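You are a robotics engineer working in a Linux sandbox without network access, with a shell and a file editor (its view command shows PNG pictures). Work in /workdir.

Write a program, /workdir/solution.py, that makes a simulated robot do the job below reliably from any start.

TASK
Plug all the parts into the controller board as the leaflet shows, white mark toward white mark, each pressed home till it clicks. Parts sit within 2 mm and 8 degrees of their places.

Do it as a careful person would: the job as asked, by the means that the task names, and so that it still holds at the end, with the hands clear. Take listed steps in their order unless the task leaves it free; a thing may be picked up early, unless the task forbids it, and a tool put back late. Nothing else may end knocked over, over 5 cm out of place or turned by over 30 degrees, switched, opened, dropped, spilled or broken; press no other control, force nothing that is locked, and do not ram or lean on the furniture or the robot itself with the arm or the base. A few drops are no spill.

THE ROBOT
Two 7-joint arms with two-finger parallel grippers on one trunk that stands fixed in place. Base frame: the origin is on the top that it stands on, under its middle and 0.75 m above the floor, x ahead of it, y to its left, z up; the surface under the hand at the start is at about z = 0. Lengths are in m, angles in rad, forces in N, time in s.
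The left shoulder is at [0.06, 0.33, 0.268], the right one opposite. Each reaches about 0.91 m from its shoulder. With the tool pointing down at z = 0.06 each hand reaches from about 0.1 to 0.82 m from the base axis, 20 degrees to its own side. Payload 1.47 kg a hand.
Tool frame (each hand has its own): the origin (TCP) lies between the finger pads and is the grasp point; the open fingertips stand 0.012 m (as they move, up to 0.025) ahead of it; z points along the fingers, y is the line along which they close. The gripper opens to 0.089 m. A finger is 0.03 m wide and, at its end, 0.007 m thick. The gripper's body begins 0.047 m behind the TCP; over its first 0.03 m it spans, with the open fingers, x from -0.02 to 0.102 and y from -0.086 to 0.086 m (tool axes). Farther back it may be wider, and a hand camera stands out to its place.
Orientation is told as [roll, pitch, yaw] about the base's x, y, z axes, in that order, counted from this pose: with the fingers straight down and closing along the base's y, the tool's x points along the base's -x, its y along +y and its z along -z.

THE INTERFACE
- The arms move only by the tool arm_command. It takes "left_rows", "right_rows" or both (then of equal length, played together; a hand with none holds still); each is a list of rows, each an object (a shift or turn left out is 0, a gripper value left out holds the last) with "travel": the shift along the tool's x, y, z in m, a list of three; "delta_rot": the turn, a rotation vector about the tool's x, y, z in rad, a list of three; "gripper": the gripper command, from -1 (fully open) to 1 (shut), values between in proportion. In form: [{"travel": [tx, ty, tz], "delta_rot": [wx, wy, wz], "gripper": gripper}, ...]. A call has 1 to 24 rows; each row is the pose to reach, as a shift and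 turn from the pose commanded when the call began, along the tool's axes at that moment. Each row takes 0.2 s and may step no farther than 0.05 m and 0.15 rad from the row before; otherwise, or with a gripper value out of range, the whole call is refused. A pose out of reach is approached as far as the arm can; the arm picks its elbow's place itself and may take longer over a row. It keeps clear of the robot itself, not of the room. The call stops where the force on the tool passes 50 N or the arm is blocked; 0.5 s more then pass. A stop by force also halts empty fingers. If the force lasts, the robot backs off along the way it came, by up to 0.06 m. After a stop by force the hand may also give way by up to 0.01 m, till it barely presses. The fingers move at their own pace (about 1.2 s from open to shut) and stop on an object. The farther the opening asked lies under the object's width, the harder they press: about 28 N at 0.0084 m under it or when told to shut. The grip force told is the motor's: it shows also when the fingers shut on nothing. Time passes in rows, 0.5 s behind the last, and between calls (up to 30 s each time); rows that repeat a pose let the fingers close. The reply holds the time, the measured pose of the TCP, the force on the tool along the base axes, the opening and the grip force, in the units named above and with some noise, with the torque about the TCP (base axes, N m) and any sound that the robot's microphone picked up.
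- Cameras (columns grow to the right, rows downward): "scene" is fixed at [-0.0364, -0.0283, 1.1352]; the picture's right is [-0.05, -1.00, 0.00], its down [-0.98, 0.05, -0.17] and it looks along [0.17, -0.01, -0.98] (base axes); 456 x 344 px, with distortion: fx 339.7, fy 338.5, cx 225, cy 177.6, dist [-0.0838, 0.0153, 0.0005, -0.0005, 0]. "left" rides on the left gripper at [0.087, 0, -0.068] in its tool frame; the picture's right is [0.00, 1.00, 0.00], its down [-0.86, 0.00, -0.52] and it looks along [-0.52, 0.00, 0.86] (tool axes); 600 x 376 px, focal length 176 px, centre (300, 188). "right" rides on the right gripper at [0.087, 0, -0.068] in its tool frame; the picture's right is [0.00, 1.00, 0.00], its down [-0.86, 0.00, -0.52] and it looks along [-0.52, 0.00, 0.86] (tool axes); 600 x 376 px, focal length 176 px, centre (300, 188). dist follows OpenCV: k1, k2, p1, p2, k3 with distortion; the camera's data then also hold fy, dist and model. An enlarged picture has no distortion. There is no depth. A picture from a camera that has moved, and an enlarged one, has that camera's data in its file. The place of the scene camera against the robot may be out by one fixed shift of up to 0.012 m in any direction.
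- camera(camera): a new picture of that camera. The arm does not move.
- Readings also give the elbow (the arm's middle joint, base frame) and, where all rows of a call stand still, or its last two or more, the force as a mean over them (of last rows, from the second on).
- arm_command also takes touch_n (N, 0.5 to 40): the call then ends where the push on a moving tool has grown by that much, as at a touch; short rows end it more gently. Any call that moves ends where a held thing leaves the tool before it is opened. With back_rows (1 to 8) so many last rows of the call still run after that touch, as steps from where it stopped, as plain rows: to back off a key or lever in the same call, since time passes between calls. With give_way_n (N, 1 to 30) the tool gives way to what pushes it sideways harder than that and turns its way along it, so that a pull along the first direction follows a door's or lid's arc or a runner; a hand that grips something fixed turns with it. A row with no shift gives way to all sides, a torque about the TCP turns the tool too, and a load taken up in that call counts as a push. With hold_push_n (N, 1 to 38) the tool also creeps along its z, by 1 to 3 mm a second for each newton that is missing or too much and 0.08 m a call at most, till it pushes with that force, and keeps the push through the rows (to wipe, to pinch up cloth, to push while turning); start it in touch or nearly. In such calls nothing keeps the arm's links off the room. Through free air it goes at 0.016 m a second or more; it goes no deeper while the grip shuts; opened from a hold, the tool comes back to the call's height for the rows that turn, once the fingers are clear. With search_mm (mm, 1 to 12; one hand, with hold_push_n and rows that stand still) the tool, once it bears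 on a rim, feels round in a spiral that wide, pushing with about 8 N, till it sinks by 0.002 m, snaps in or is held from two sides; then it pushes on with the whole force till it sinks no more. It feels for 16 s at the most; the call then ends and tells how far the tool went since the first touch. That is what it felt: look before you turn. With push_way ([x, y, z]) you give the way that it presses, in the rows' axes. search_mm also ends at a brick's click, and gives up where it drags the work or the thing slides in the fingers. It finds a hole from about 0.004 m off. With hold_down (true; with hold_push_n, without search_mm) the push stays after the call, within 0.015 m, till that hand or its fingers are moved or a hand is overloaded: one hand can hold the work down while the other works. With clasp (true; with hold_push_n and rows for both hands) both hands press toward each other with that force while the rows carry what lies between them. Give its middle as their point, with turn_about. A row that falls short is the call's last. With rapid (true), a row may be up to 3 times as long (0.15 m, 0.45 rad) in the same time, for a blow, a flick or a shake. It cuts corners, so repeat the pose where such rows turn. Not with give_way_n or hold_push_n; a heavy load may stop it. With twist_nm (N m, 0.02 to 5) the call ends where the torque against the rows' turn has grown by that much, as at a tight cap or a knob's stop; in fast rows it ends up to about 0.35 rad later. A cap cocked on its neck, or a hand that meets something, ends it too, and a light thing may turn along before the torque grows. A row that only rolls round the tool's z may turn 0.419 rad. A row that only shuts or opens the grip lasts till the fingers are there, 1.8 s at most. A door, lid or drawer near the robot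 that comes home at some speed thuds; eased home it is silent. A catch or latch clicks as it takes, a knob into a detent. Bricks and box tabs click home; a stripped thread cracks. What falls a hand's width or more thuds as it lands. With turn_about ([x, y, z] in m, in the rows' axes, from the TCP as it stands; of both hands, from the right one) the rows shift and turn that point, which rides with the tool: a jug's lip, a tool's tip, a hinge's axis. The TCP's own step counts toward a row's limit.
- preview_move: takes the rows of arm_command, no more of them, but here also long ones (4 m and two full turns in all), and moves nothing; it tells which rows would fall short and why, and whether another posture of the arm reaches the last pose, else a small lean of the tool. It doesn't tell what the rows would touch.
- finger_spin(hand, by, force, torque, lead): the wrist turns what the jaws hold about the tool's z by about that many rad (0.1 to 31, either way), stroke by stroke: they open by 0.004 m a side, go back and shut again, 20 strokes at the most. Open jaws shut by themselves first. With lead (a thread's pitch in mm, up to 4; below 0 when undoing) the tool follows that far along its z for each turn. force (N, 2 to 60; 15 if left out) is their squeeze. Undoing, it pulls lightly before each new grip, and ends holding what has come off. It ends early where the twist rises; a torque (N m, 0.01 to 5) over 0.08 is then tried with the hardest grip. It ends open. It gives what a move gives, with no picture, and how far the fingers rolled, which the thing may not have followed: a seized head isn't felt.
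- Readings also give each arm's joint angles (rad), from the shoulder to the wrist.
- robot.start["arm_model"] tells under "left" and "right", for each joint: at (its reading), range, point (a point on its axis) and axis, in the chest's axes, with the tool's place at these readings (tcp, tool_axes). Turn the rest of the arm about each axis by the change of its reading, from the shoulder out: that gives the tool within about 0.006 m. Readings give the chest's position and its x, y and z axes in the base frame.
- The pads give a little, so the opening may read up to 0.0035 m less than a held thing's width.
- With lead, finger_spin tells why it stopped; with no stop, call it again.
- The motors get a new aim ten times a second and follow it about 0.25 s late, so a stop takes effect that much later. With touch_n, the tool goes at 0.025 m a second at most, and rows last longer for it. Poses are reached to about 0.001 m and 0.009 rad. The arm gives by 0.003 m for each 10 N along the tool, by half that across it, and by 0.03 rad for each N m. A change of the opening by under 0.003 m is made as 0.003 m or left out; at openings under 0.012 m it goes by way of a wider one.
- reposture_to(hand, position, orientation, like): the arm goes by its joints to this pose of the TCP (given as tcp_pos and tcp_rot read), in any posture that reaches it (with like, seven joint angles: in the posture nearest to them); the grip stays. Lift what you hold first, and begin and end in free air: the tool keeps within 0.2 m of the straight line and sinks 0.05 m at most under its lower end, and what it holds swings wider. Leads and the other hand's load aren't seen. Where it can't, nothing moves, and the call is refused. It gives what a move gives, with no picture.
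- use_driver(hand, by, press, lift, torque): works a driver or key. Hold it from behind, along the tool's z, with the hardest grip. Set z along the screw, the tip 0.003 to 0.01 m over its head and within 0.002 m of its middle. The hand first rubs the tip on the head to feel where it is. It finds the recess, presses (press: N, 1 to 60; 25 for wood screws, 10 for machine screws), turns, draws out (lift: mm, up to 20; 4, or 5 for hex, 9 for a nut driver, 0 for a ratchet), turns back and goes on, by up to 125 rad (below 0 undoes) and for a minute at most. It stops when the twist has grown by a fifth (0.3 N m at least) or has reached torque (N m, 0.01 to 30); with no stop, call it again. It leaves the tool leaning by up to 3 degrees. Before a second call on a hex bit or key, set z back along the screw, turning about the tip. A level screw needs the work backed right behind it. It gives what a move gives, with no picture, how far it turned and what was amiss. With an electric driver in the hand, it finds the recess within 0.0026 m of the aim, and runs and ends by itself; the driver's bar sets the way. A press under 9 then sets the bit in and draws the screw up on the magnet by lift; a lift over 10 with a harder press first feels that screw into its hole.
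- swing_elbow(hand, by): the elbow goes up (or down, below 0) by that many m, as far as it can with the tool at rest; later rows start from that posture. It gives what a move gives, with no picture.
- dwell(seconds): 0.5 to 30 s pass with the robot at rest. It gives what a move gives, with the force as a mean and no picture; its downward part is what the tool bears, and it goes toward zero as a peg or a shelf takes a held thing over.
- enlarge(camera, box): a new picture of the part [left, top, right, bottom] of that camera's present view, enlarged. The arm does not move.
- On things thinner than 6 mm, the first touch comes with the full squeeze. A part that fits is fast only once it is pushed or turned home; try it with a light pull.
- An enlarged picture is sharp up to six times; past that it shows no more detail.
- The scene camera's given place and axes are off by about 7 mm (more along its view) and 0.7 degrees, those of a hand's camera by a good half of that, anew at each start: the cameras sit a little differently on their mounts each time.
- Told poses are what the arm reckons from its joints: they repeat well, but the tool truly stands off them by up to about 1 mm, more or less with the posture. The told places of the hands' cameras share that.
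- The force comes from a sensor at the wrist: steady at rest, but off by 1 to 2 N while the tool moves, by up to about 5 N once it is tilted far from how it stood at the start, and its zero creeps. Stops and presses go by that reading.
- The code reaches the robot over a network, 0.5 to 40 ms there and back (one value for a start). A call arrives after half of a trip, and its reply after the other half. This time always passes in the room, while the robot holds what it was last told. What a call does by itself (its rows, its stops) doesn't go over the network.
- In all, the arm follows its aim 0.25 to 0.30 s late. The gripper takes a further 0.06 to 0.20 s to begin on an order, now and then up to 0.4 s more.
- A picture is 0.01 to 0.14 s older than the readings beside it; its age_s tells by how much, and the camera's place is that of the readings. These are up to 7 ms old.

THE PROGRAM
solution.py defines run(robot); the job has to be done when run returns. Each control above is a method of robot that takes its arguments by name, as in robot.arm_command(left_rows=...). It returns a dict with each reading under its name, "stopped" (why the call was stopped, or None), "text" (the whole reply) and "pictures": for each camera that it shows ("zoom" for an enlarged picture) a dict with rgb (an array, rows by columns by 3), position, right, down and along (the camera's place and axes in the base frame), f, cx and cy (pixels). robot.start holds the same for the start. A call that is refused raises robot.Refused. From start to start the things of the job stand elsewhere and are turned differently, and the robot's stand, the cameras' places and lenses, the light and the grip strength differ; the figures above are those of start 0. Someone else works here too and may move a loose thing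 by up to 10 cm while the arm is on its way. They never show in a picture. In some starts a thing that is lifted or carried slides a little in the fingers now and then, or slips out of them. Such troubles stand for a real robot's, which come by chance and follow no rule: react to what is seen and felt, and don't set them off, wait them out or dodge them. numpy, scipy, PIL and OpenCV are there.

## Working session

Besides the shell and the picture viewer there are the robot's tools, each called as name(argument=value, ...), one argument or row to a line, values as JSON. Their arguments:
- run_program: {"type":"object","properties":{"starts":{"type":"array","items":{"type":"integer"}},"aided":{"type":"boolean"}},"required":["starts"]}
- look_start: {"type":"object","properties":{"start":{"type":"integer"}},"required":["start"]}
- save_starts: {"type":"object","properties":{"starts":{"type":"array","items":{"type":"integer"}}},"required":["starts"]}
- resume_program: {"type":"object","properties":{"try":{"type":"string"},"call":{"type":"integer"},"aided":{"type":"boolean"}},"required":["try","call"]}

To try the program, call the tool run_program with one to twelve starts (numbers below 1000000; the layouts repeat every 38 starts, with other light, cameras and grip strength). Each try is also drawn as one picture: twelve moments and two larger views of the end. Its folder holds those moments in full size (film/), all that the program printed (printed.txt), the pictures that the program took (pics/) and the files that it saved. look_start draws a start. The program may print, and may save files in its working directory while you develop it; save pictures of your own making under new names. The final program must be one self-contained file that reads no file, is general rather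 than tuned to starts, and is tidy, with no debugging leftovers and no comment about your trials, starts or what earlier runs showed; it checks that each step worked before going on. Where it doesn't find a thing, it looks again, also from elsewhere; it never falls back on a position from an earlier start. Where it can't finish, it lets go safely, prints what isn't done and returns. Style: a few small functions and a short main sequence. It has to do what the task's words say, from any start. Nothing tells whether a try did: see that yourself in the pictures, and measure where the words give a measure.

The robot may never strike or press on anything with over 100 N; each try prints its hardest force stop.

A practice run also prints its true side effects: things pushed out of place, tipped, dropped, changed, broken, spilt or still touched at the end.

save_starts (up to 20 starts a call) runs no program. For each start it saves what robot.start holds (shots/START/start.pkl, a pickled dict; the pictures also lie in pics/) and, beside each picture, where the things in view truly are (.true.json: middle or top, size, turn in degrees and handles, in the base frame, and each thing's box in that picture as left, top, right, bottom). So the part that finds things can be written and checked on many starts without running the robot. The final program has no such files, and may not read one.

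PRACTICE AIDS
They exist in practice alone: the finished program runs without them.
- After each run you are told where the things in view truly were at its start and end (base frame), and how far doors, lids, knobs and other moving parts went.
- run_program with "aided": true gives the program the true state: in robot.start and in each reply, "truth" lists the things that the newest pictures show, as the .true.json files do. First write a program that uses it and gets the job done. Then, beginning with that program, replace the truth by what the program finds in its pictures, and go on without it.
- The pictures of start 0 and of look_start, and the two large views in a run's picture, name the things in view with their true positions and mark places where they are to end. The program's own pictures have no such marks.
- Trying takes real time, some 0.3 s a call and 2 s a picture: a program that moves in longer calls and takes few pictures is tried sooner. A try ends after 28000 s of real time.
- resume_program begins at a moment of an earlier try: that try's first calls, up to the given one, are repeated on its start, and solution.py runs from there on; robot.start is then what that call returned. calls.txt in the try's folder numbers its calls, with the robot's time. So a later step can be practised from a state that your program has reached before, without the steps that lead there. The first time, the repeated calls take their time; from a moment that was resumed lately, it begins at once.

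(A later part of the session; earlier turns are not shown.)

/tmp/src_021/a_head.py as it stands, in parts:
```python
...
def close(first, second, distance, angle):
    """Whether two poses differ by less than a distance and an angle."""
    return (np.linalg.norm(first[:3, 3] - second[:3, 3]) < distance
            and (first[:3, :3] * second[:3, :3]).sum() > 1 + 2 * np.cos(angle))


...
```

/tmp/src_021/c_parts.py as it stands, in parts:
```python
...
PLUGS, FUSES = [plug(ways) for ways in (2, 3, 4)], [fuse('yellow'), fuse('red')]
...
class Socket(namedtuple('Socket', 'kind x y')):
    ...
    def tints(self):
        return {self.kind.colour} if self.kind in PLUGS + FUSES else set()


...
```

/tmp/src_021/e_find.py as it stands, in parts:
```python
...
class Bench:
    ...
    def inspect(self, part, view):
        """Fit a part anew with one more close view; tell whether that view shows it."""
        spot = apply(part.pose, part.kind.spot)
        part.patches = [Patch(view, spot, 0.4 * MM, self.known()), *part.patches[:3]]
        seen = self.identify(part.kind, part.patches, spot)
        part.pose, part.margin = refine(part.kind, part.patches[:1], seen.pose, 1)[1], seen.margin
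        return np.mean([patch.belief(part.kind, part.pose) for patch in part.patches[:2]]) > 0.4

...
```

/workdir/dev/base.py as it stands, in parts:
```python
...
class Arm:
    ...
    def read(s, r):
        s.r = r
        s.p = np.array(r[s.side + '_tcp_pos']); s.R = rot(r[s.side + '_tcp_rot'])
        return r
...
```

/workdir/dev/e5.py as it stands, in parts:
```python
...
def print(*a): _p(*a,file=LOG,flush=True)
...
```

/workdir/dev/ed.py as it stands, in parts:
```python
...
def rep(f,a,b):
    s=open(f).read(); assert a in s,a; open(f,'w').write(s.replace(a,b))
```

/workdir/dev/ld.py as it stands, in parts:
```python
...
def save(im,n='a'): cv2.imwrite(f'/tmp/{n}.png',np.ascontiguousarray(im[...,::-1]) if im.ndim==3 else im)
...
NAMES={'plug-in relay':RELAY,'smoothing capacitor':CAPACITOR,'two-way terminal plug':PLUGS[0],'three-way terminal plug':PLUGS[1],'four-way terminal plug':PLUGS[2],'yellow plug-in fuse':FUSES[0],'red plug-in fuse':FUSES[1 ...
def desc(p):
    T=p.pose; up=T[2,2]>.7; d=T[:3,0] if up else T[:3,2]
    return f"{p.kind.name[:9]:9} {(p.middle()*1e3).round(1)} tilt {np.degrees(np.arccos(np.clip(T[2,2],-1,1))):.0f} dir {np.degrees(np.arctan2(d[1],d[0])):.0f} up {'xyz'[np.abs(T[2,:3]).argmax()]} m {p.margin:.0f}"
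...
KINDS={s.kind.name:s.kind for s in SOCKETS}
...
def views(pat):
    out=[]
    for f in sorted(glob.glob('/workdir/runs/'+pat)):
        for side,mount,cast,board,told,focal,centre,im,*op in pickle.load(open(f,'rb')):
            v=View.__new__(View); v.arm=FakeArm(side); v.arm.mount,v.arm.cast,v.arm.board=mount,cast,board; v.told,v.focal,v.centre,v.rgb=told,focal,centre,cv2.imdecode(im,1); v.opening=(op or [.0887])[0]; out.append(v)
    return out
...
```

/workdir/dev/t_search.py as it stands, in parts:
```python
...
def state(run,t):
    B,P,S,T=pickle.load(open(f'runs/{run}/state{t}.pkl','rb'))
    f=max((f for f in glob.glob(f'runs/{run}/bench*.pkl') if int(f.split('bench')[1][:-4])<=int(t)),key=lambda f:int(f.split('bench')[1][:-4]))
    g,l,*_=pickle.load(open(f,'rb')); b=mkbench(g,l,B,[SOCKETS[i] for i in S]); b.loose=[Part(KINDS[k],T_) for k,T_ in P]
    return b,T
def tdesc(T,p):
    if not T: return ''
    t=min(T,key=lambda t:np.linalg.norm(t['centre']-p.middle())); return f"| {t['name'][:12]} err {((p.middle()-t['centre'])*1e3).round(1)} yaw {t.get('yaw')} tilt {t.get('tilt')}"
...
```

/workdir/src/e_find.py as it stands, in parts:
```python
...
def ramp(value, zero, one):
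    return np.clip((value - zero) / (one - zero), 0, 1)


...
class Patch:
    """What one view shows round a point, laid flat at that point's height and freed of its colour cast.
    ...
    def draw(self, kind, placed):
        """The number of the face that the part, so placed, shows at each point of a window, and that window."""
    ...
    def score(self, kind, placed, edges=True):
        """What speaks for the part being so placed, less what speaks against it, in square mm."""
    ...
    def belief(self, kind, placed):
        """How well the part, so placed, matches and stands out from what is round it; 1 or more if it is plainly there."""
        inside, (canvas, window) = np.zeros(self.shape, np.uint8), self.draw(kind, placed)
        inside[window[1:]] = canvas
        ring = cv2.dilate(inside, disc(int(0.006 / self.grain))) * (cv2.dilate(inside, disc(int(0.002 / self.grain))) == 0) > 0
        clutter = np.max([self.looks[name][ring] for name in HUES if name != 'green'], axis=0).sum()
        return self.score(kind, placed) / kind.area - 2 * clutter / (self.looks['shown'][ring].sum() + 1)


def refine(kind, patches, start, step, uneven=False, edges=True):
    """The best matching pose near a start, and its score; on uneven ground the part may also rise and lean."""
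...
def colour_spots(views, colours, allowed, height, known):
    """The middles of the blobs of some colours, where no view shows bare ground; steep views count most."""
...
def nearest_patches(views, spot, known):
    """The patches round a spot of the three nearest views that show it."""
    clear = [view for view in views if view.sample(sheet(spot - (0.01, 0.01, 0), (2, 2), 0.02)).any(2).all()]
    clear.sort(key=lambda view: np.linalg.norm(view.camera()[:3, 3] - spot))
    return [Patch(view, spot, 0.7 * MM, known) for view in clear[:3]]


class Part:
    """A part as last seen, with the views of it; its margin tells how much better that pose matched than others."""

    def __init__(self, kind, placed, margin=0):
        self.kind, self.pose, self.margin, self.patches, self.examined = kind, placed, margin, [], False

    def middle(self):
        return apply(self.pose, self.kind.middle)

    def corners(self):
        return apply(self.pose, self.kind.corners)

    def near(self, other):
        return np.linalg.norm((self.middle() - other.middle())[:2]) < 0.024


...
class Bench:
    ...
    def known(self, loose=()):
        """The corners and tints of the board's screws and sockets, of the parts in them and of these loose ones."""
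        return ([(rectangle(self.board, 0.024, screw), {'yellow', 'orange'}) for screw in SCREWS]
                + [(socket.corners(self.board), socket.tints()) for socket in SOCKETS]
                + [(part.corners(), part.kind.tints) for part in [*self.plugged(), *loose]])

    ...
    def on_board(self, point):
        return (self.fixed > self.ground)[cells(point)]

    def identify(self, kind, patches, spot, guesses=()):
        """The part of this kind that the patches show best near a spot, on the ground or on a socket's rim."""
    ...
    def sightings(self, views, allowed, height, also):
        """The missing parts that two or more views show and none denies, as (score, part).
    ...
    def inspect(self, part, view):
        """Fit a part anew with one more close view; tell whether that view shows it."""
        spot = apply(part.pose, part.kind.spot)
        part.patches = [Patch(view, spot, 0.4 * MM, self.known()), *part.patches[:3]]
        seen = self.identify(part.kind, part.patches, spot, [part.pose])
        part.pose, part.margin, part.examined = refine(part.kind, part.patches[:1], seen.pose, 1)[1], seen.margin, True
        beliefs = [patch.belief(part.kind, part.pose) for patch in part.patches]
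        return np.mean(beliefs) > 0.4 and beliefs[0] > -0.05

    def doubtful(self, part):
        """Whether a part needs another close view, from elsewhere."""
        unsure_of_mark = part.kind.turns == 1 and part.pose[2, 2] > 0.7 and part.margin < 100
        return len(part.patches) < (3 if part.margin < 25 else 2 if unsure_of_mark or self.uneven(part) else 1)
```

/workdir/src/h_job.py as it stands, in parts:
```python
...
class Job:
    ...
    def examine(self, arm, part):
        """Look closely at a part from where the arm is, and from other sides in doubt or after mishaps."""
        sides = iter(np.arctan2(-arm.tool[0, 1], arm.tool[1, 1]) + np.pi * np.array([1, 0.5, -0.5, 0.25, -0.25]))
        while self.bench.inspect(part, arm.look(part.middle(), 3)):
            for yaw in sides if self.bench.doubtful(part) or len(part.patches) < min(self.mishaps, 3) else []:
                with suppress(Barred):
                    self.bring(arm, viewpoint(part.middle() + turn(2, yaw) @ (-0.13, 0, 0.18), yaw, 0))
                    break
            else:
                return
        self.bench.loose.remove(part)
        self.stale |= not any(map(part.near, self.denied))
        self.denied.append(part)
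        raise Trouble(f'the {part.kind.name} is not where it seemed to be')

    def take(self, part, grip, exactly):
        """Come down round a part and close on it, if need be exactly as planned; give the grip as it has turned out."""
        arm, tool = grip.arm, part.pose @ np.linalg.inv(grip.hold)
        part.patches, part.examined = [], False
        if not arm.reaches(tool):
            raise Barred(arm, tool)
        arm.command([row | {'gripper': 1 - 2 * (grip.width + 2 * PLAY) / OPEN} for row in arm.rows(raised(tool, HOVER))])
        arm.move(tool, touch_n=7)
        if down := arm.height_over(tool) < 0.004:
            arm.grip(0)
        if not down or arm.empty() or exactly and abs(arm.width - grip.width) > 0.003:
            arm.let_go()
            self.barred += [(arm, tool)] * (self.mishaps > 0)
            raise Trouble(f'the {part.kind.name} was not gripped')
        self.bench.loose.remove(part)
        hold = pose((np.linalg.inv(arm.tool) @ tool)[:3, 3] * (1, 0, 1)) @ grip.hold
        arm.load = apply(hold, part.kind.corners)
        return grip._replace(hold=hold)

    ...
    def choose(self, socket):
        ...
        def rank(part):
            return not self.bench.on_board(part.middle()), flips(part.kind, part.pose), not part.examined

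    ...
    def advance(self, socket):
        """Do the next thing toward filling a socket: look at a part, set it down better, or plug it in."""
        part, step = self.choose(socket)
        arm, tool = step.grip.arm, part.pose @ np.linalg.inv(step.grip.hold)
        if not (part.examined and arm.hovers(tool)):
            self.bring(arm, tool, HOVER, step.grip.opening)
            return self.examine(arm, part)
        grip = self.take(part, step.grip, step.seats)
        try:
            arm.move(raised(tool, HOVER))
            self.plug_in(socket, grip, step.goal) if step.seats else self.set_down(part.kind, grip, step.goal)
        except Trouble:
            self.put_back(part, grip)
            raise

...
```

View /tmp/a.png

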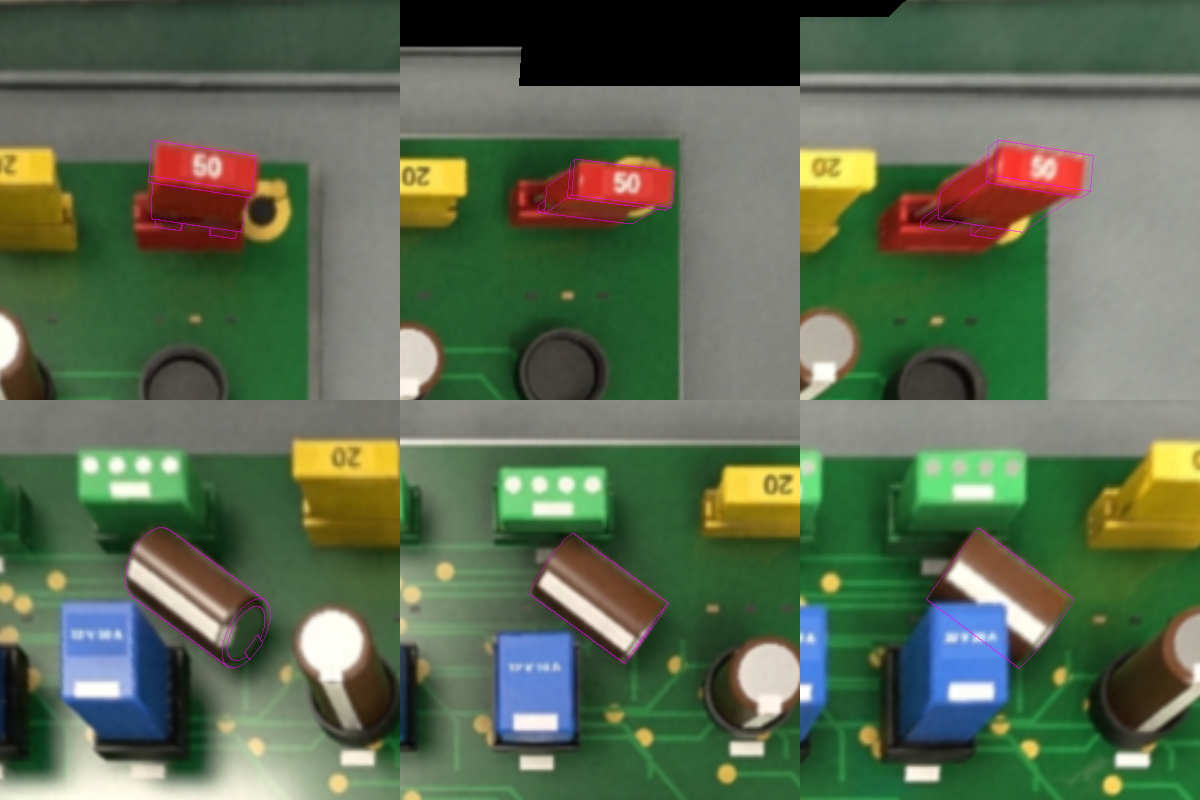

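```bash
cd /workdir && cat > /tmp/t.py <<'EOF'
exec(open('dev/t_search.py').read().split("if __name__")[0])
for run,t in [('022_start3',731),('022_start3',746),('022_start3',759),('022_start3',968),('022_start3',981),('021_start21',1371),('021_start21',1203)]:
    V=views(f'{run}/search{t}.pkl'); b,T=state(run,t); known=b.known(b.loose)
    print(run,t)
    for colour,spot in colour_spots(V,{'red'},b.fixed>b.ground,.033,known):
        pp=nearest_patches(V,spot,known)
        if len(pp)<2: print('  few',spot); continue
        p=b.identify(FUSES[1],pp,spot); sh=[]
        for x in pp:
            c,w=x.draw(p.kind,p.pose); sh.append(x.novel[w[1:]][c>0].mean())
        print('  ',spot*1e3,desc(p),np.array([x.belief(p.kind,p.pose) for x in pp]),np.array(sh),tdesc(T,p))
EOF
timeout 300 python /tmp/t.py
```

```text
022_start3 731
   [413.31  -6.45  33.  ] red fuse  [402.8   7.6  42.9] tilt 2 dir 1 up z m 72 [0.06 0.48 0.28] [0.19 0.3  0.27] | red plug-in  err [-5.2 -3.4  1.9] yaw -85.0 tilt 25
   [414.91  14.49  33.  ] red fuse  [402.9   6.9  43.4] tilt 1 dir -180 up z m 66 [0.12 0.51 0.2 ] [0.19 0.29 0.27] | red plug-in  err [-5.1 -4.1  2.4] yaw -85.0 tilt 25
022_start3 746
   [415.41  -7.3   33.  ] red fuse  [407.3   7.4  33.5] tilt 2 dir -4 up z m 32 [-0.05  0.07  0.42] [0.18 0.29 0.39] | red plug-in  err [-0.7 -3.6 -7.5] yaw -85.0 tilt 25
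022_start3 759
022_start3 968
   [414.78  -7.89  33.  ] red fuse  [407.8   6.7  33. ] tilt 1 dir 177 up z m 28 [-0.04  0.01  0.4 ] [0.19 0.31 0.39] | red plug-in  err [-0.2 -4.3 -8. ] yaw -85.0 tilt 25
022_start3 981
   [415.04  -7.14  33.  ] red fuse  [407.4   7.3  33.1] tilt 2 dir 177 up z m 36 [0.01 0.05 0.44] [0.19 0.33 0.38] | red plug-in  err [-0.6 -3.7 -7.9] yaw -85.0 tilt 25
021_start21 1371
021_start21 1203
   [420.14  -3.23  33.  ] red fuse  [409.2   7.8  42.9] tilt 4 dir -3 up z m 74 [0.16 0.54 0.67] [0.06 0.53 0.47] | red plug-in  err [-0.8 -1.2 -0.1] yaw -94.0 tilt 4
```

```bash
cd /workdir && cat > /tmp/t.py <<'EOF'
exec(open('dev/t_search.py').read().split("if __name__")[0])
rows=[]
for run,t in [('022_start3',731),('022_start3',746)]:
    V=views(f'{run}/search{t}.pkl'); b,T=state(run,t); known=b.known(b.loose)
    pp=nearest_patches(V,np.array([.410,.005,.033]),known)
    rows.append(np.hstack([np.hstack([np.uint8(np.clip(x.rgb,0,1)*255),np.uint8(np.dstack([x.looks['red'],x.novel,x.novel*.5])*255)])[::-1,::-1] for x in pp]))
    print([desc(p) for p in b.loose if b.on_board(p.middle())])
save(cv2.resize(np.vstack(rows),None,fx=2,fy=2,interpolation=0))
EOF
timeout 300 python /tmp/t.py
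```

```text
[]
[]
```

View /tmp/a.png

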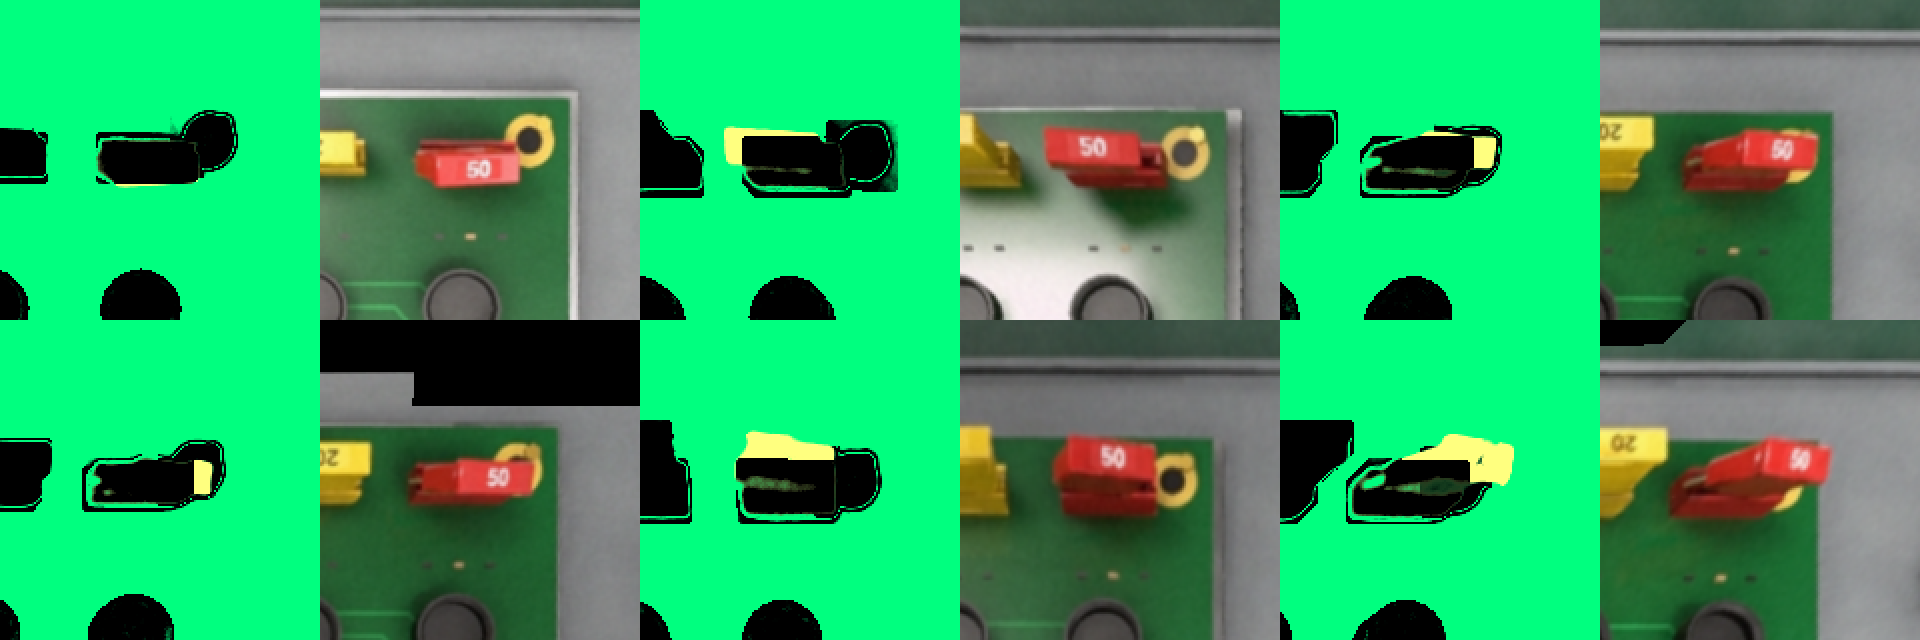

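```bash
cd /workdir && python - <<'EOF'
exec(open('dev/ed.py').read())
f='src/e_find.py'
rep(f,'''        return self.score(kind, placed) / kind.area - 2 * clutter''','''        telling = max(self.novel[inside > 0].sum() / (np.count_nonzero(inside) + 1), 0.35)
        return self.score(kind, placed) / (kind.area * telling) - 2 * clutter''')
rep(f,'self.patches, self.examined = kind, placed, margin, [], False','self.patches, self.looks = kind, placed, margin, [], 0')
rep(f,'''    """A part as last seen, with the views of it; its margin tells how much better that pose matched than others."""''','''    """A part as last seen: its pose, how much better that matched than others, the views of it and how many were close."""''')
rep(f,'''        part.pose, part.margin, part.examined = refine(part.kind, part.patches[:1], seen.pose, 1)[1], seen.margin, True''','''        part.pose, part.margin = refine(part.kind, part.patches[:1], seen.pose, 1)[1], seen.margin
        part.looks += 1''')
rep(f,'return len(part.patches) < (3 if','return part.looks < (3 if')
f='src/h_job.py'
rep(f,'not part.examined','not part.looks')
rep(f,'(part.examined and','(part.looks and')
rep(f,'part.patches, part.examined = [], False','part.patches, part.looks = [], 0')
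rep(f,'or len(part.patches) < min(self.mishaps, 3)','or part.looks < min(self.mishaps, 3)')
EOF
cat > dev/t_fp.py <<'EOF'
exec(open('dev/t_search.py').read().split("if __name__")[0])
# every kind is sought on the board; plugs and fuses that are seated are taken for loose
for a in sys.argv[1:]:
    run,t=a.split(':'); b,T=state(run,t); V=views(f'{run}/search{t}.pkl'); t0=time.time()
    hidden=[s for s in b.seated if s.tints()]; b.seated=[s for s in b.seated if not s.tints()]
    b.missing=lambda:Counter({k:1 for k in KINDS.values()})
    S=sorted(b.sightings(V,b.fixed>b.ground,.033,{'black'}),key=lambda e:-e[0]); 
    print(a,f'{time.time()-t0:.0f}s','unseated',[s.kind.name for s in hidden],flush=True)
    for sc,p in S:
        tr=min(T,key=lambda t:np.linalg.norm(t['centre']-p.middle())); d=np.linalg.norm(tr['centre']-p.middle())
        same=NAMES.get(tr['name']) is p.kind
        if same or d>.02: print('   ','ok   ' if same and d<.02 else 'FALSE',f'{sc/p.kind.area:.2f}',desc(p),tdesc(T,p),flush=True)
EOF
(timeout 560 python dev/t_fp.py 022_start3:731 022_start3:3205 022_start3:4048 > /tmp/fp1.txt 2>&1 &); ls runs/022_start7 runs/022_start21 runs/022_start30| grep search | tr '\n' ' '; timeout 560 python dev/t_fp.py 021_start21:150 022_start30:1536 022_start30:2619 > /tmp/fp2.txt 2>&1; cat /tmp/fp1.txt /tmp/fp2.txt
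```

```text
search1137.pkl search1622.pkl search1956.pkl search2186.pkl search2200.pkl search2331.pkl search2454.pkl search2650.pkl search784.pkl search1097.pkl search130.pkl search1536.pkl search170.pkl search1920.pkl search2186.pkl search2342.pkl search2436.pkl search2619.pkl search2777.pkl search2798.pkl search2819.pkl search373.pkl search784.pkl search1071.pkl search1403.pkl search1626.pkl search1863.pkl search2098.pkl search3514.pkl search532.pkl search708.pkl 022_start3:731 38s unseated ['2-way plug', '3-way plug', '4-way plug', 'yellow fuse']
    ok    1.41 yellow fu [412.4  63.4  34.7] tilt 2 dir 179 up z m 111 | yellow plug- err [ 0.4  1.4 -1.3] yaw 90.0 tilt 0
    FALSE 1.00 4-way plu [283.1 148.2  24.5] tilt 90 dir 89 up x m 19 | four-way ter err [-128.9   23.2   -8.5] yaw -90.0 tilt 0
    ok    1.07 red fuse  [402.8   7.6  42.9] tilt 2 dir 1 up z m 72 | red plug-in  err [-5.2 -3.4  1.9] yaw -85.0 tilt 25
    ok    1.06 red fuse  [402.9   6.9  43.4] tilt 1 dir -180 up z m 66 | red plug-in  err [-5.1 -4.1  2.4] yaw -85.0 tilt 25
    FALSE 0.96 3-way plu [280.  151.8  24.5] tilt 90 dir 90 up x m 12 | four-way ter err [-132.    26.8   -8.5] yaw -90.0 tilt 0
    FALSE 0.73 4-way plu [294.9 181.9  40.7] tilt 90 dir -177 up y m 20 | three-way te err [-117.1    1.9    7.7] yaw -90.0 tilt 0
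    FALSE 0.67 4-way plu [297.6 183.3  41.6] tilt 177 dir -15 up z m 46 | three-way te err [-114.4    3.3    8.6] yaw -90.0 tilt 0
    FALSE 0.65 4-way plu [302.5  49.5  24.5] tilt 90 dir 180 up x m 8 | yellow plug- err [-109.5  -12.5  -11.5] yaw 90.0 tilt 0
    FALSE 0.65 4-way plu [279.1 147.4  24.5] tilt 90 dir -0 up x m 7 | four-way ter err [-132.9   22.4   -8.5] yaw -90.0 tilt 0
    FALSE 0.75 3-way plu [295.  183.9  37.7] tilt 89 dir -171 up y m 19 | three-way te err [-117.     3.9    4.7] yaw -90.0 tilt 0
    FALSE 0.90 2-way plu [280.  151.8  24.5] tilt 90 dir 176 up x m 7 | four-way ter err [-132.    26.8   -8.5] yaw -90.0 tilt 0
    FALSE 0.68 3-way plu [301.6  50.8  24.5] tilt 90 dir -180 up x m 3 | yellow plug- err [-110.4  -11.2  -11.5] yaw 90.0 tilt 0
    FALSE 0.67 3-way plu [278.4 148.   24.5] tilt 90 dir 90 up x m 6 | four-way ter err [-133.6   23.    -8.5] yaw -90.0 tilt 0
    FALSE 0.85 2-way plu [294.8 185.4  37.2] tilt 84 dir -168 up y m 2 | three-way te err [-117.2    5.4    4.2] yaw -90.0 tilt 0
    FALSE 0.70 2-way plu [301.7  53.8  24.5] tilt 90 dir -180 up x m 7 | yellow plug- err [-110.3   -8.2  -11.5] yaw 90.0 tilt 0
    FALSE 0.63 2-way plu [275.2 152.9  24.5] tilt 90 dir 90 up x m 14 | three-way te err [-136.8  -27.1   -8.5] yaw -90.0 tilt 0
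022_start3:3205 51s unseated ['2-way plug', '3-way plug', '4-way plug', 'yellow fuse']
    ok    1.93 yellow fu [411.1  62.3  35.7] tilt 3 dir -2 up z m 139 | yellow plug- err [-0.9  0.3 -0.3] yaw 90.0 tilt 0
    ok    1.50 red fuse  [407.2   5.7  42.1] tilt 5 dir 175 up z m 73 | red plug-in  err [-2.8  0.7  1.1] yaw -90.0 tilt 13
    FALSE 1.28 4-way plu [236.6 244.8  24. ] tilt 90 dir -180 up x m 36 | plug-in rela err [-118.4   14.8  -14. ] yaw -90.0 tilt 0
    ok    1.23 4-way plu [409.  125.5  34.7] tilt 94 dir -180 up x m 7 | four-way ter err [-3.   0.5  1.7] yaw -90.0 tilt 0
    FALSE 1.07 4-way plu [330.9  -9.7  24.5] tilt 91 dir -91 up x m 33 | smoothing ca err [-27.1 -74.7 -13.5] yaw -91.0 tilt 0
    ok    1.15 3-way plu [411.2 180.2  31.6] tilt 91 dir 93 up y m 6 | three-way te err [ 0.2  0.2 -1.4] yaw -90.0 tilt 0
    FALSE 1.14 3-way plu [236.4 235.4  24.6] tilt 90 dir -179 up x m 18 | plug-in rela err [-118.6    5.4  -13.4] yaw -90.0 tilt 0
    FALSE 0.90 4-way plu [252.9 144.7  32.5] tilt 90 dir -97 up x m 14 | plug-in rela err [-102.1   14.7   -6.5] yaw -89.0 tilt 0
    FALSE 1.01 3-way plu [331.5 -10.9  24.5] tilt 90 dir -32 up x m 16 | smoothing ca err [-26.5 -75.9 -13.5] yaw -91.0 tilt 0
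    FALSE 0.80 4-way plu [388.  -14.4  24.5] tilt 90 dir -90 up x m 3 | red plug-in  err [-22.  -19.4 -16.5] yaw -90.0 tilt 13
    FALSE 0.74 4-way plu [334.3 -14.9  24.5] tilt 90 dir -95 up x m 16 | red plug-in  err [-75.7 -19.9 -16.5] yaw -90.0 tilt 13
    FALSE 1.11 2-way plu [389.  -14.2  24.5] tilt 90 dir 1 up x m 13 | red plug-in  err [-21.  -19.2 -16.5] yaw -90.0 tilt 13
    FALSE 0.81 3-way plu [251.5 148.1  24.5] tilt 90 dir -1 up x m 0 | plug-in rela err [-103.5   18.1  -14.5] yaw -89.0 tilt 0
    FALSE 0.81 3-way plu [388.6 -14.8  24.5] tilt 90 dir -91 up x m 1 | red plug-in  err [-21.4 -19.8 -16.5] yaw -90.0 tilt 13
    FALSE 1.04 2-way plu [331.4 -10.3  32.5] tilt 90 dir 1 up x m 42 | smoothing ca err [-26.6 -75.3  -5.5] yaw -91.0 tilt 0
    FALSE 1.01 2-way plu [333.7 -13.9  24.5] tilt 90 dir 0 up x m 7 | red plug-in  err [-76.3 -18.9 -16.5] yaw -90.0 tilt 13
    FALSE 0.99 2-way plu [236.1 240.   24.7] tilt 90 dir -179 up y m 5 | plug-in rela err [-118.9   10.   -13.3] yaw -90.0 tilt 0
    FALSE 0.74 3-way plu [336.6 -14.1  24.5] tilt 90 dir -38 up x m 6 | red plug-in  err [-73.4 -19.1 -16.5] yaw -90.0 tilt 13
    FALSE 0.90 2-way plu [292.6 -14.7  24.5] tilt 90 dir -1 up x m 9 | smoothing ca err [-65.4 -79.7 -13.5] yaw -91.0 tilt 0
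    FALSE 0.54 4-way plu [393.4 257.7  18.5] tilt 82 dir 91 up x m 27 | two-way term err [-17.6  27.7 -14.5] yaw -90.0 tilt 0
    FALSE 0.75 2-way plu [249.  152.   24.5] tilt 90 dir -0 up x m 1 | plug-in rela err [-106.    22.   -14.5] yaw -89.0 tilt 0
    FALSE 0.48 4-way plu [393.8 254.   23.2] tilt 92 dir 91 up x m 21 | two-way term err [-17.2  24.   -9.8] yaw -90.0 tilt 0
    FALSE 0.49 3-way plu [394.3 253.6  24. ] tilt 94 dir 90 up x m 21 | two-way term err [-16.7  23.6  -9. ] yaw -90.0 tilt 0
    FALSE 0.49 3-way plu [390.4 253.9  23.8] tilt 92 dir 90 up x m 12 | two-way term err [-20.6  23.9  -9.2] yaw -90.0 tilt 0
    FALSE 0.47 2-way plu [392.3 253.6  24.5] tilt 90 dir 90 up x m 7 | two-way term err [-18.7  23.6  -8.5] yaw -90.0 tilt 0
    FALSE 0.47 2-way plu [391.7 255.3  25. ] tilt 90 dir -35 up y m 18 | two-way term err [-19.3  25.3  -8. ] yaw -90.0 tilt 0
021_start21:150 30s unseated []
    ok    1.83 2-way plu [385.  247.3  24. ] tilt 89 dir 159 up x m 108 | two-way term err [ 1.  -0.7 -1. ] yaw -111.0 tilt 90
    ok    1.78 2-way plu [384.7 247.3  24.3] tilt 90 dir 159 up x m 101 | two-way term err [ 0.7 -0.7 -0.7] yaw -111.0 tilt 90
    FALSE 0.86 4-way plu [320.2 162.6  43.5] tilt 94 dir -29 up y m 24 | two-way term err [-63.8 -85.4  18.5] yaw -111.0 tilt 90
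    FALSE 0.78 3-way plu [324.8 254.2  24.5] tilt 90 dir -105 up x m 2 | two-way term err [-59.2   6.2  -0.5] yaw -111.0 tilt 90
    FALSE 0.74 3-way plu [325.9 161.2  34. ] tilt 90 dir -28 up x m 7 | two-way term err [-58.1 -86.8   9. ] yaw -111.0 tilt 90
    FALSE 0.75 2-way plu [325.8 254.6  24.5] tilt 90 dir -168 up x m 13 | two-way term err [-58.2   6.6  -0.5] yaw -111.0 tilt 90
    FALSE 0.73 2-way plu [327.3 161.4  33. ] tilt 92 dir -20 up x m 11 | two-way term err [-56.7 -86.6   8. ] yaw -111.0 tilt 90
    FALSE 0.62 2-way plu [345.9  95.   24.5] tilt 90 dir 45 up x m 21 | two-way term err [ -38.1 -153.    -0.5] yaw -111.0 tilt 90
    FALSE 0.43 3-way plu [343.5  93.6  24.5] tilt 90 dir -23 up x m 16 | two-way term err [ -40.5 -154.4   -0.5] yaw -111.0 tilt 90
022_start30:1536 35s unseated ['2-way plug', '3-way plug', '4-way plug', 'yellow fuse', 'red fuse']
    ok    1.25 capacitor [ 333.4 -212.8   27.6] tilt 88 dir -136 up x m 25 | smoothing ca err [-1.6  0.2 -1.4] yaw -46.0 tilt 90
    ok    1.52 yellow fu [ 409.6 -237.8   34.9] tilt 2 dir -0 up z m 106 | yellow plug- err [-0.4  1.2 -1.1] yaw 90.0 tilt 0
    FALSE 1.10 4-way plu [ 275.9 -250.8   24.5] tilt 90 dir -90 up x m 11 | smoothing ca err [-59.1 -37.8  -4.5] yaw -46.0 tilt 90
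    ok    1.18 red fuse  [ 410.3 -292.3   34.4] tilt 3 dir 1 up z m 82 | red plug-in  err [ 0.3  0.7 -1.6] yaw 90.0 tilt 1
    ok    0.88 4-way plu [ 404.8 -175.2   34.3] tilt 88 dir -0 up x m 16 | four-way ter err [-5.2  0.8  1.3] yaw -90.0 tilt 0
    FALSE 0.99 3-way plu [ 273.8 -256.1   24.5] tilt 90 dir -2 up x m 2 | smoothing ca err [-61.2 -43.1  -4.5] yaw -46.0 tilt 90
    FALSE 0.78 4-way plu [ 389.  -317.8   18.3] tilt 91 dir -89 up x m 42 | red plug-in  err [-21.  -24.8 -17.7] yaw 90.0 tilt 1
    FALSE 0.77 4-way plu [ 266.9 -239.4   24.5] tilt 90 dir -44 up x m 31 | smoothing ca err [-68.1 -26.4  -4.5] yaw -46.0 tilt 90
    FALSE 0.90 3-way plu [ 249.7 -278.1   39.7] tilt 95 dir -146 up y m 28 | processor mo err [84.7 19.9 31.7] yaw 75.0 tilt 0
    FALSE 0.86 3-way plu [ 391.5 -316.1   17.1] tilt 92 dir -1 up x m 10 | red plug-in  err [-18.5 -23.1 -18.9] yaw 90.0 tilt 1
    FALSE 0.81 3-way plu [ 258.5 -180.1   24.5] tilt 90 dir 180 up x m 3 | smoothing ca err [-76.5  32.9  -4.5] yaw -46.0 tilt 90
    FALSE 1.04 2-way plu [ 390.1 -317.9   18.9] tilt 97 dir 6 up y m 16 | red plug-in  err [-19.9 -24.9 -17.1] yaw 90.0 tilt 1
    FALSE 0.98 2-way plu [ 248.8 -278.4   37.5] tilt 90 dir -154 up y m 10 | processor mo err [83.8 19.6 29.5] yaw 75.0 tilt 0
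    FALSE 0.91 2-way plu [ 273.2 -263.4   24.5] tilt 90 dir 179 up x m 7 | smoothing ca err [-61.8 -50.4  -4.5] yaw -46.0 tilt 90
    FALSE 0.57 4-way plu [ 338.1 -259.4   24.5] tilt 90 dir -130 up x m 17 | smoothing ca err [  3.1 -46.4  -4.5] yaw -46.0 tilt 90
    FALSE 0.55 3-way plu [ 335.1 -257.    24.5] tilt 90 dir -45 up x m 5 | smoothing ca err [  0.1 -44.   -4.5] yaw -46.0 tilt 90
    FALSE 0.69 2-way plu [ 263.9 -177.    24.5] tilt 90 dir 90 up x m 4 | smoothing ca err [-71.1  36.   -4.5] yaw -46.0 tilt 90
    FALSE 0.62 2-way plu [ 343.1 -262.1   24.5] tilt 90 dir -5 up x m 27 | smoothing ca err [  8.1 -49.1  -4.5] yaw -46.0 tilt 90
022_start30:2619 34s unseated ['2-way plug', '3-way plug', '4-way plug', 'yellow fuse', 'red fuse']
    ok    1.75 knob      [ 252.9 -174.3   26. ] tilt 0 dir 10 up z m 128 | orange point err [-1.1  0.7 -1. ] yaw -81.0 tilt 0
    FALSE 1.22 4-way plu [ 263.9 -308.5   24.5] tilt 90 dir -90 up x m 30 | plug-in buzz err [-36.1 -18.5  -5.5] yaw 130.0 tilt 0
    FALSE 1.25 3-way plu [ 259.3 -305.    24.5] tilt 90 dir 0 up x m 3 | plug-in buzz err [-40.7 -15.   -5.5] yaw 130.0 tilt 0
    FALSE 0.88 4-way plu [ 381.5 -310.1   20.5] tilt 96 dir -84 up x m 39 | red plug-in  err [-27.5 -17.1 -15.5] yaw 90.0 tilt 0
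    FALSE 0.85 4-way plu [232.6 -62.3  32.5] tilt 90 dir -180 up x m 46 | motor driver err [-68.4   7.7   0.5] yaw -90.0 tilt 0
    FALSE 1.30 2-way plu [ 259.2 -308.9   24.5] tilt 90 dir 1 up x m 18 | plug-in buzz err [-40.8 -18.9  -5.5] yaw 130.0 tilt 0
    FALSE 0.71 4-way plu [ 232.2 -145.4   32.7] tilt 89 dir -180 up x m 54 | orange point err [-21.8  29.6   5.7] yaw -81.0 tilt 0
    FALSE 0.82 3-way plu [ 381.4 -309.    24.5] tilt 90 dir 19 up x m 6 | red plug-in  err [-27.6 -16.  -11.5] yaw 90.0 tilt 0
    FALSE 0.82 3-way plu [232.6 -59.4  32.5] tilt 89 dir -180 up x m 29 | motor driver err [-68.4  10.6   0.5] yaw -90.0 tilt 0
    FALSE 0.57 4-way plu [386.  -43.   24.5] tilt 90 dir 93 up x m 6 | two-way term err [-24.   28.   -8.5] yaw -90.0 tilt 0
    FALSE 0.64 3-way plu [387.2 -43.8  24.5] tilt 90 dir 90 up x m 10 | two-way term err [-22.8  27.2  -8.5] yaw -90.0 tilt 0
    FALSE 0.78 2-way plu [ 385.1 -309.1   24.5] tilt 90 dir -94 up x m 7 | red plug-in  err [-23.9 -16.1 -11.5] yaw 90.0 tilt 0
    FALSE 0.55 3-way plu [ 232.6 -149.3   24.5] tilt 90 dir 180 up x m 24 | orange point err [-21.4  25.7  -2.5] yaw -81.0 tilt 0
    FALSE 0.70 2-way plu [390.1 -43.8  24.5] tilt 90 dir 90 up x m 10 | two-way term err [-19.9  27.2  -8.5] yaw -90.0 tilt 0
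    FALSE 0.45 4-way plu [ 331.9 -316.6   24.5] tilt 90 dir -108 up x m 8 | smoothing ca err [-23.1 -26.6 -13.5] yaw -96.0 tilt 0
    FALSE 0.69 2-way plu [ 339.6 -317.9   24.5] tilt 90 dir -12 up x m 9 | smoothing ca err [-15.4 -27.9 -13.5] yaw -96.0 tilt 0
    FALSE 0.67 2-way plu [230. -58.  25.] tilt 90 dir 89 up x m 1 | motor driver err [-71.  12.  -7.] yaw -90.0 tilt 0
    FALSE 0.48 3-way plu [ 327.8 -315.8   24.5] tilt 90 dir -33 up x m 3 | plug-in buzz err [ 27.8 -25.8  -5.5] yaw 130.0 tilt 0
    FALSE 0.58 2-way plu [ 233.3 -149.6   24.5] tilt 90 dir 179 up x m 8 | orange point err [-20.7  25.4  -2.5] yaw -81.0 tilt 0
```

```bash
cd /workdir && cat > /tmp/t.py <<'EOF'
exec(open('dev/t_search.py').read().split("if __name__")[0])
from scipy.ndimage import percentile_filter
def sur(values,grain,pct):
    coarse=cv2.resize(values,None,fx=grain/.008,fy=grain/.008,interpolation=cv2.INTER_AREA)
    return cv2.resize(percentile_filter(coarse,pct,15),values.shape[::-1])
rows=[]
for run,t,i in [('021_start21',150,0),('021_start21',632,1),('022_start3',3205,2),('022_start30',2619,1)]:
    v=views(f'{run}/search{t}.pkl')[i]; b,T=state(run,t); g=.001
    P=Patch(v,b.board[:3,3]+(0,0,.01),g,(),(.27,.38)); rgb=P.rgb
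    h,s,val=cv2.split(cv2.cvtColor(rgb,cv2.COLOR_RGB2HSV)); chroma=np.sqrt(np.ptp(rgb**2.2,axis=2))
    greenish=ramp(np.abs(h-135),25,15)
    r=chroma*greenish/(sur(chroma*greenish,g,80)+.01)
    R=np.dstack([ramp(r,1.5,1.51),ramp(r,0.8,1.6),ramp(r,1.2,1.21)*.5])
    rows.append(np.hstack([np.uint8(np.clip(x,0,1)*255)[::-1,::-1] for x in (rgb,np.dstack([P.looks['green']]*3),R)]))
save(np.vstack(rows))
EOF
timeout 300 python /tmp/t.py
```

```text
(no output)
```

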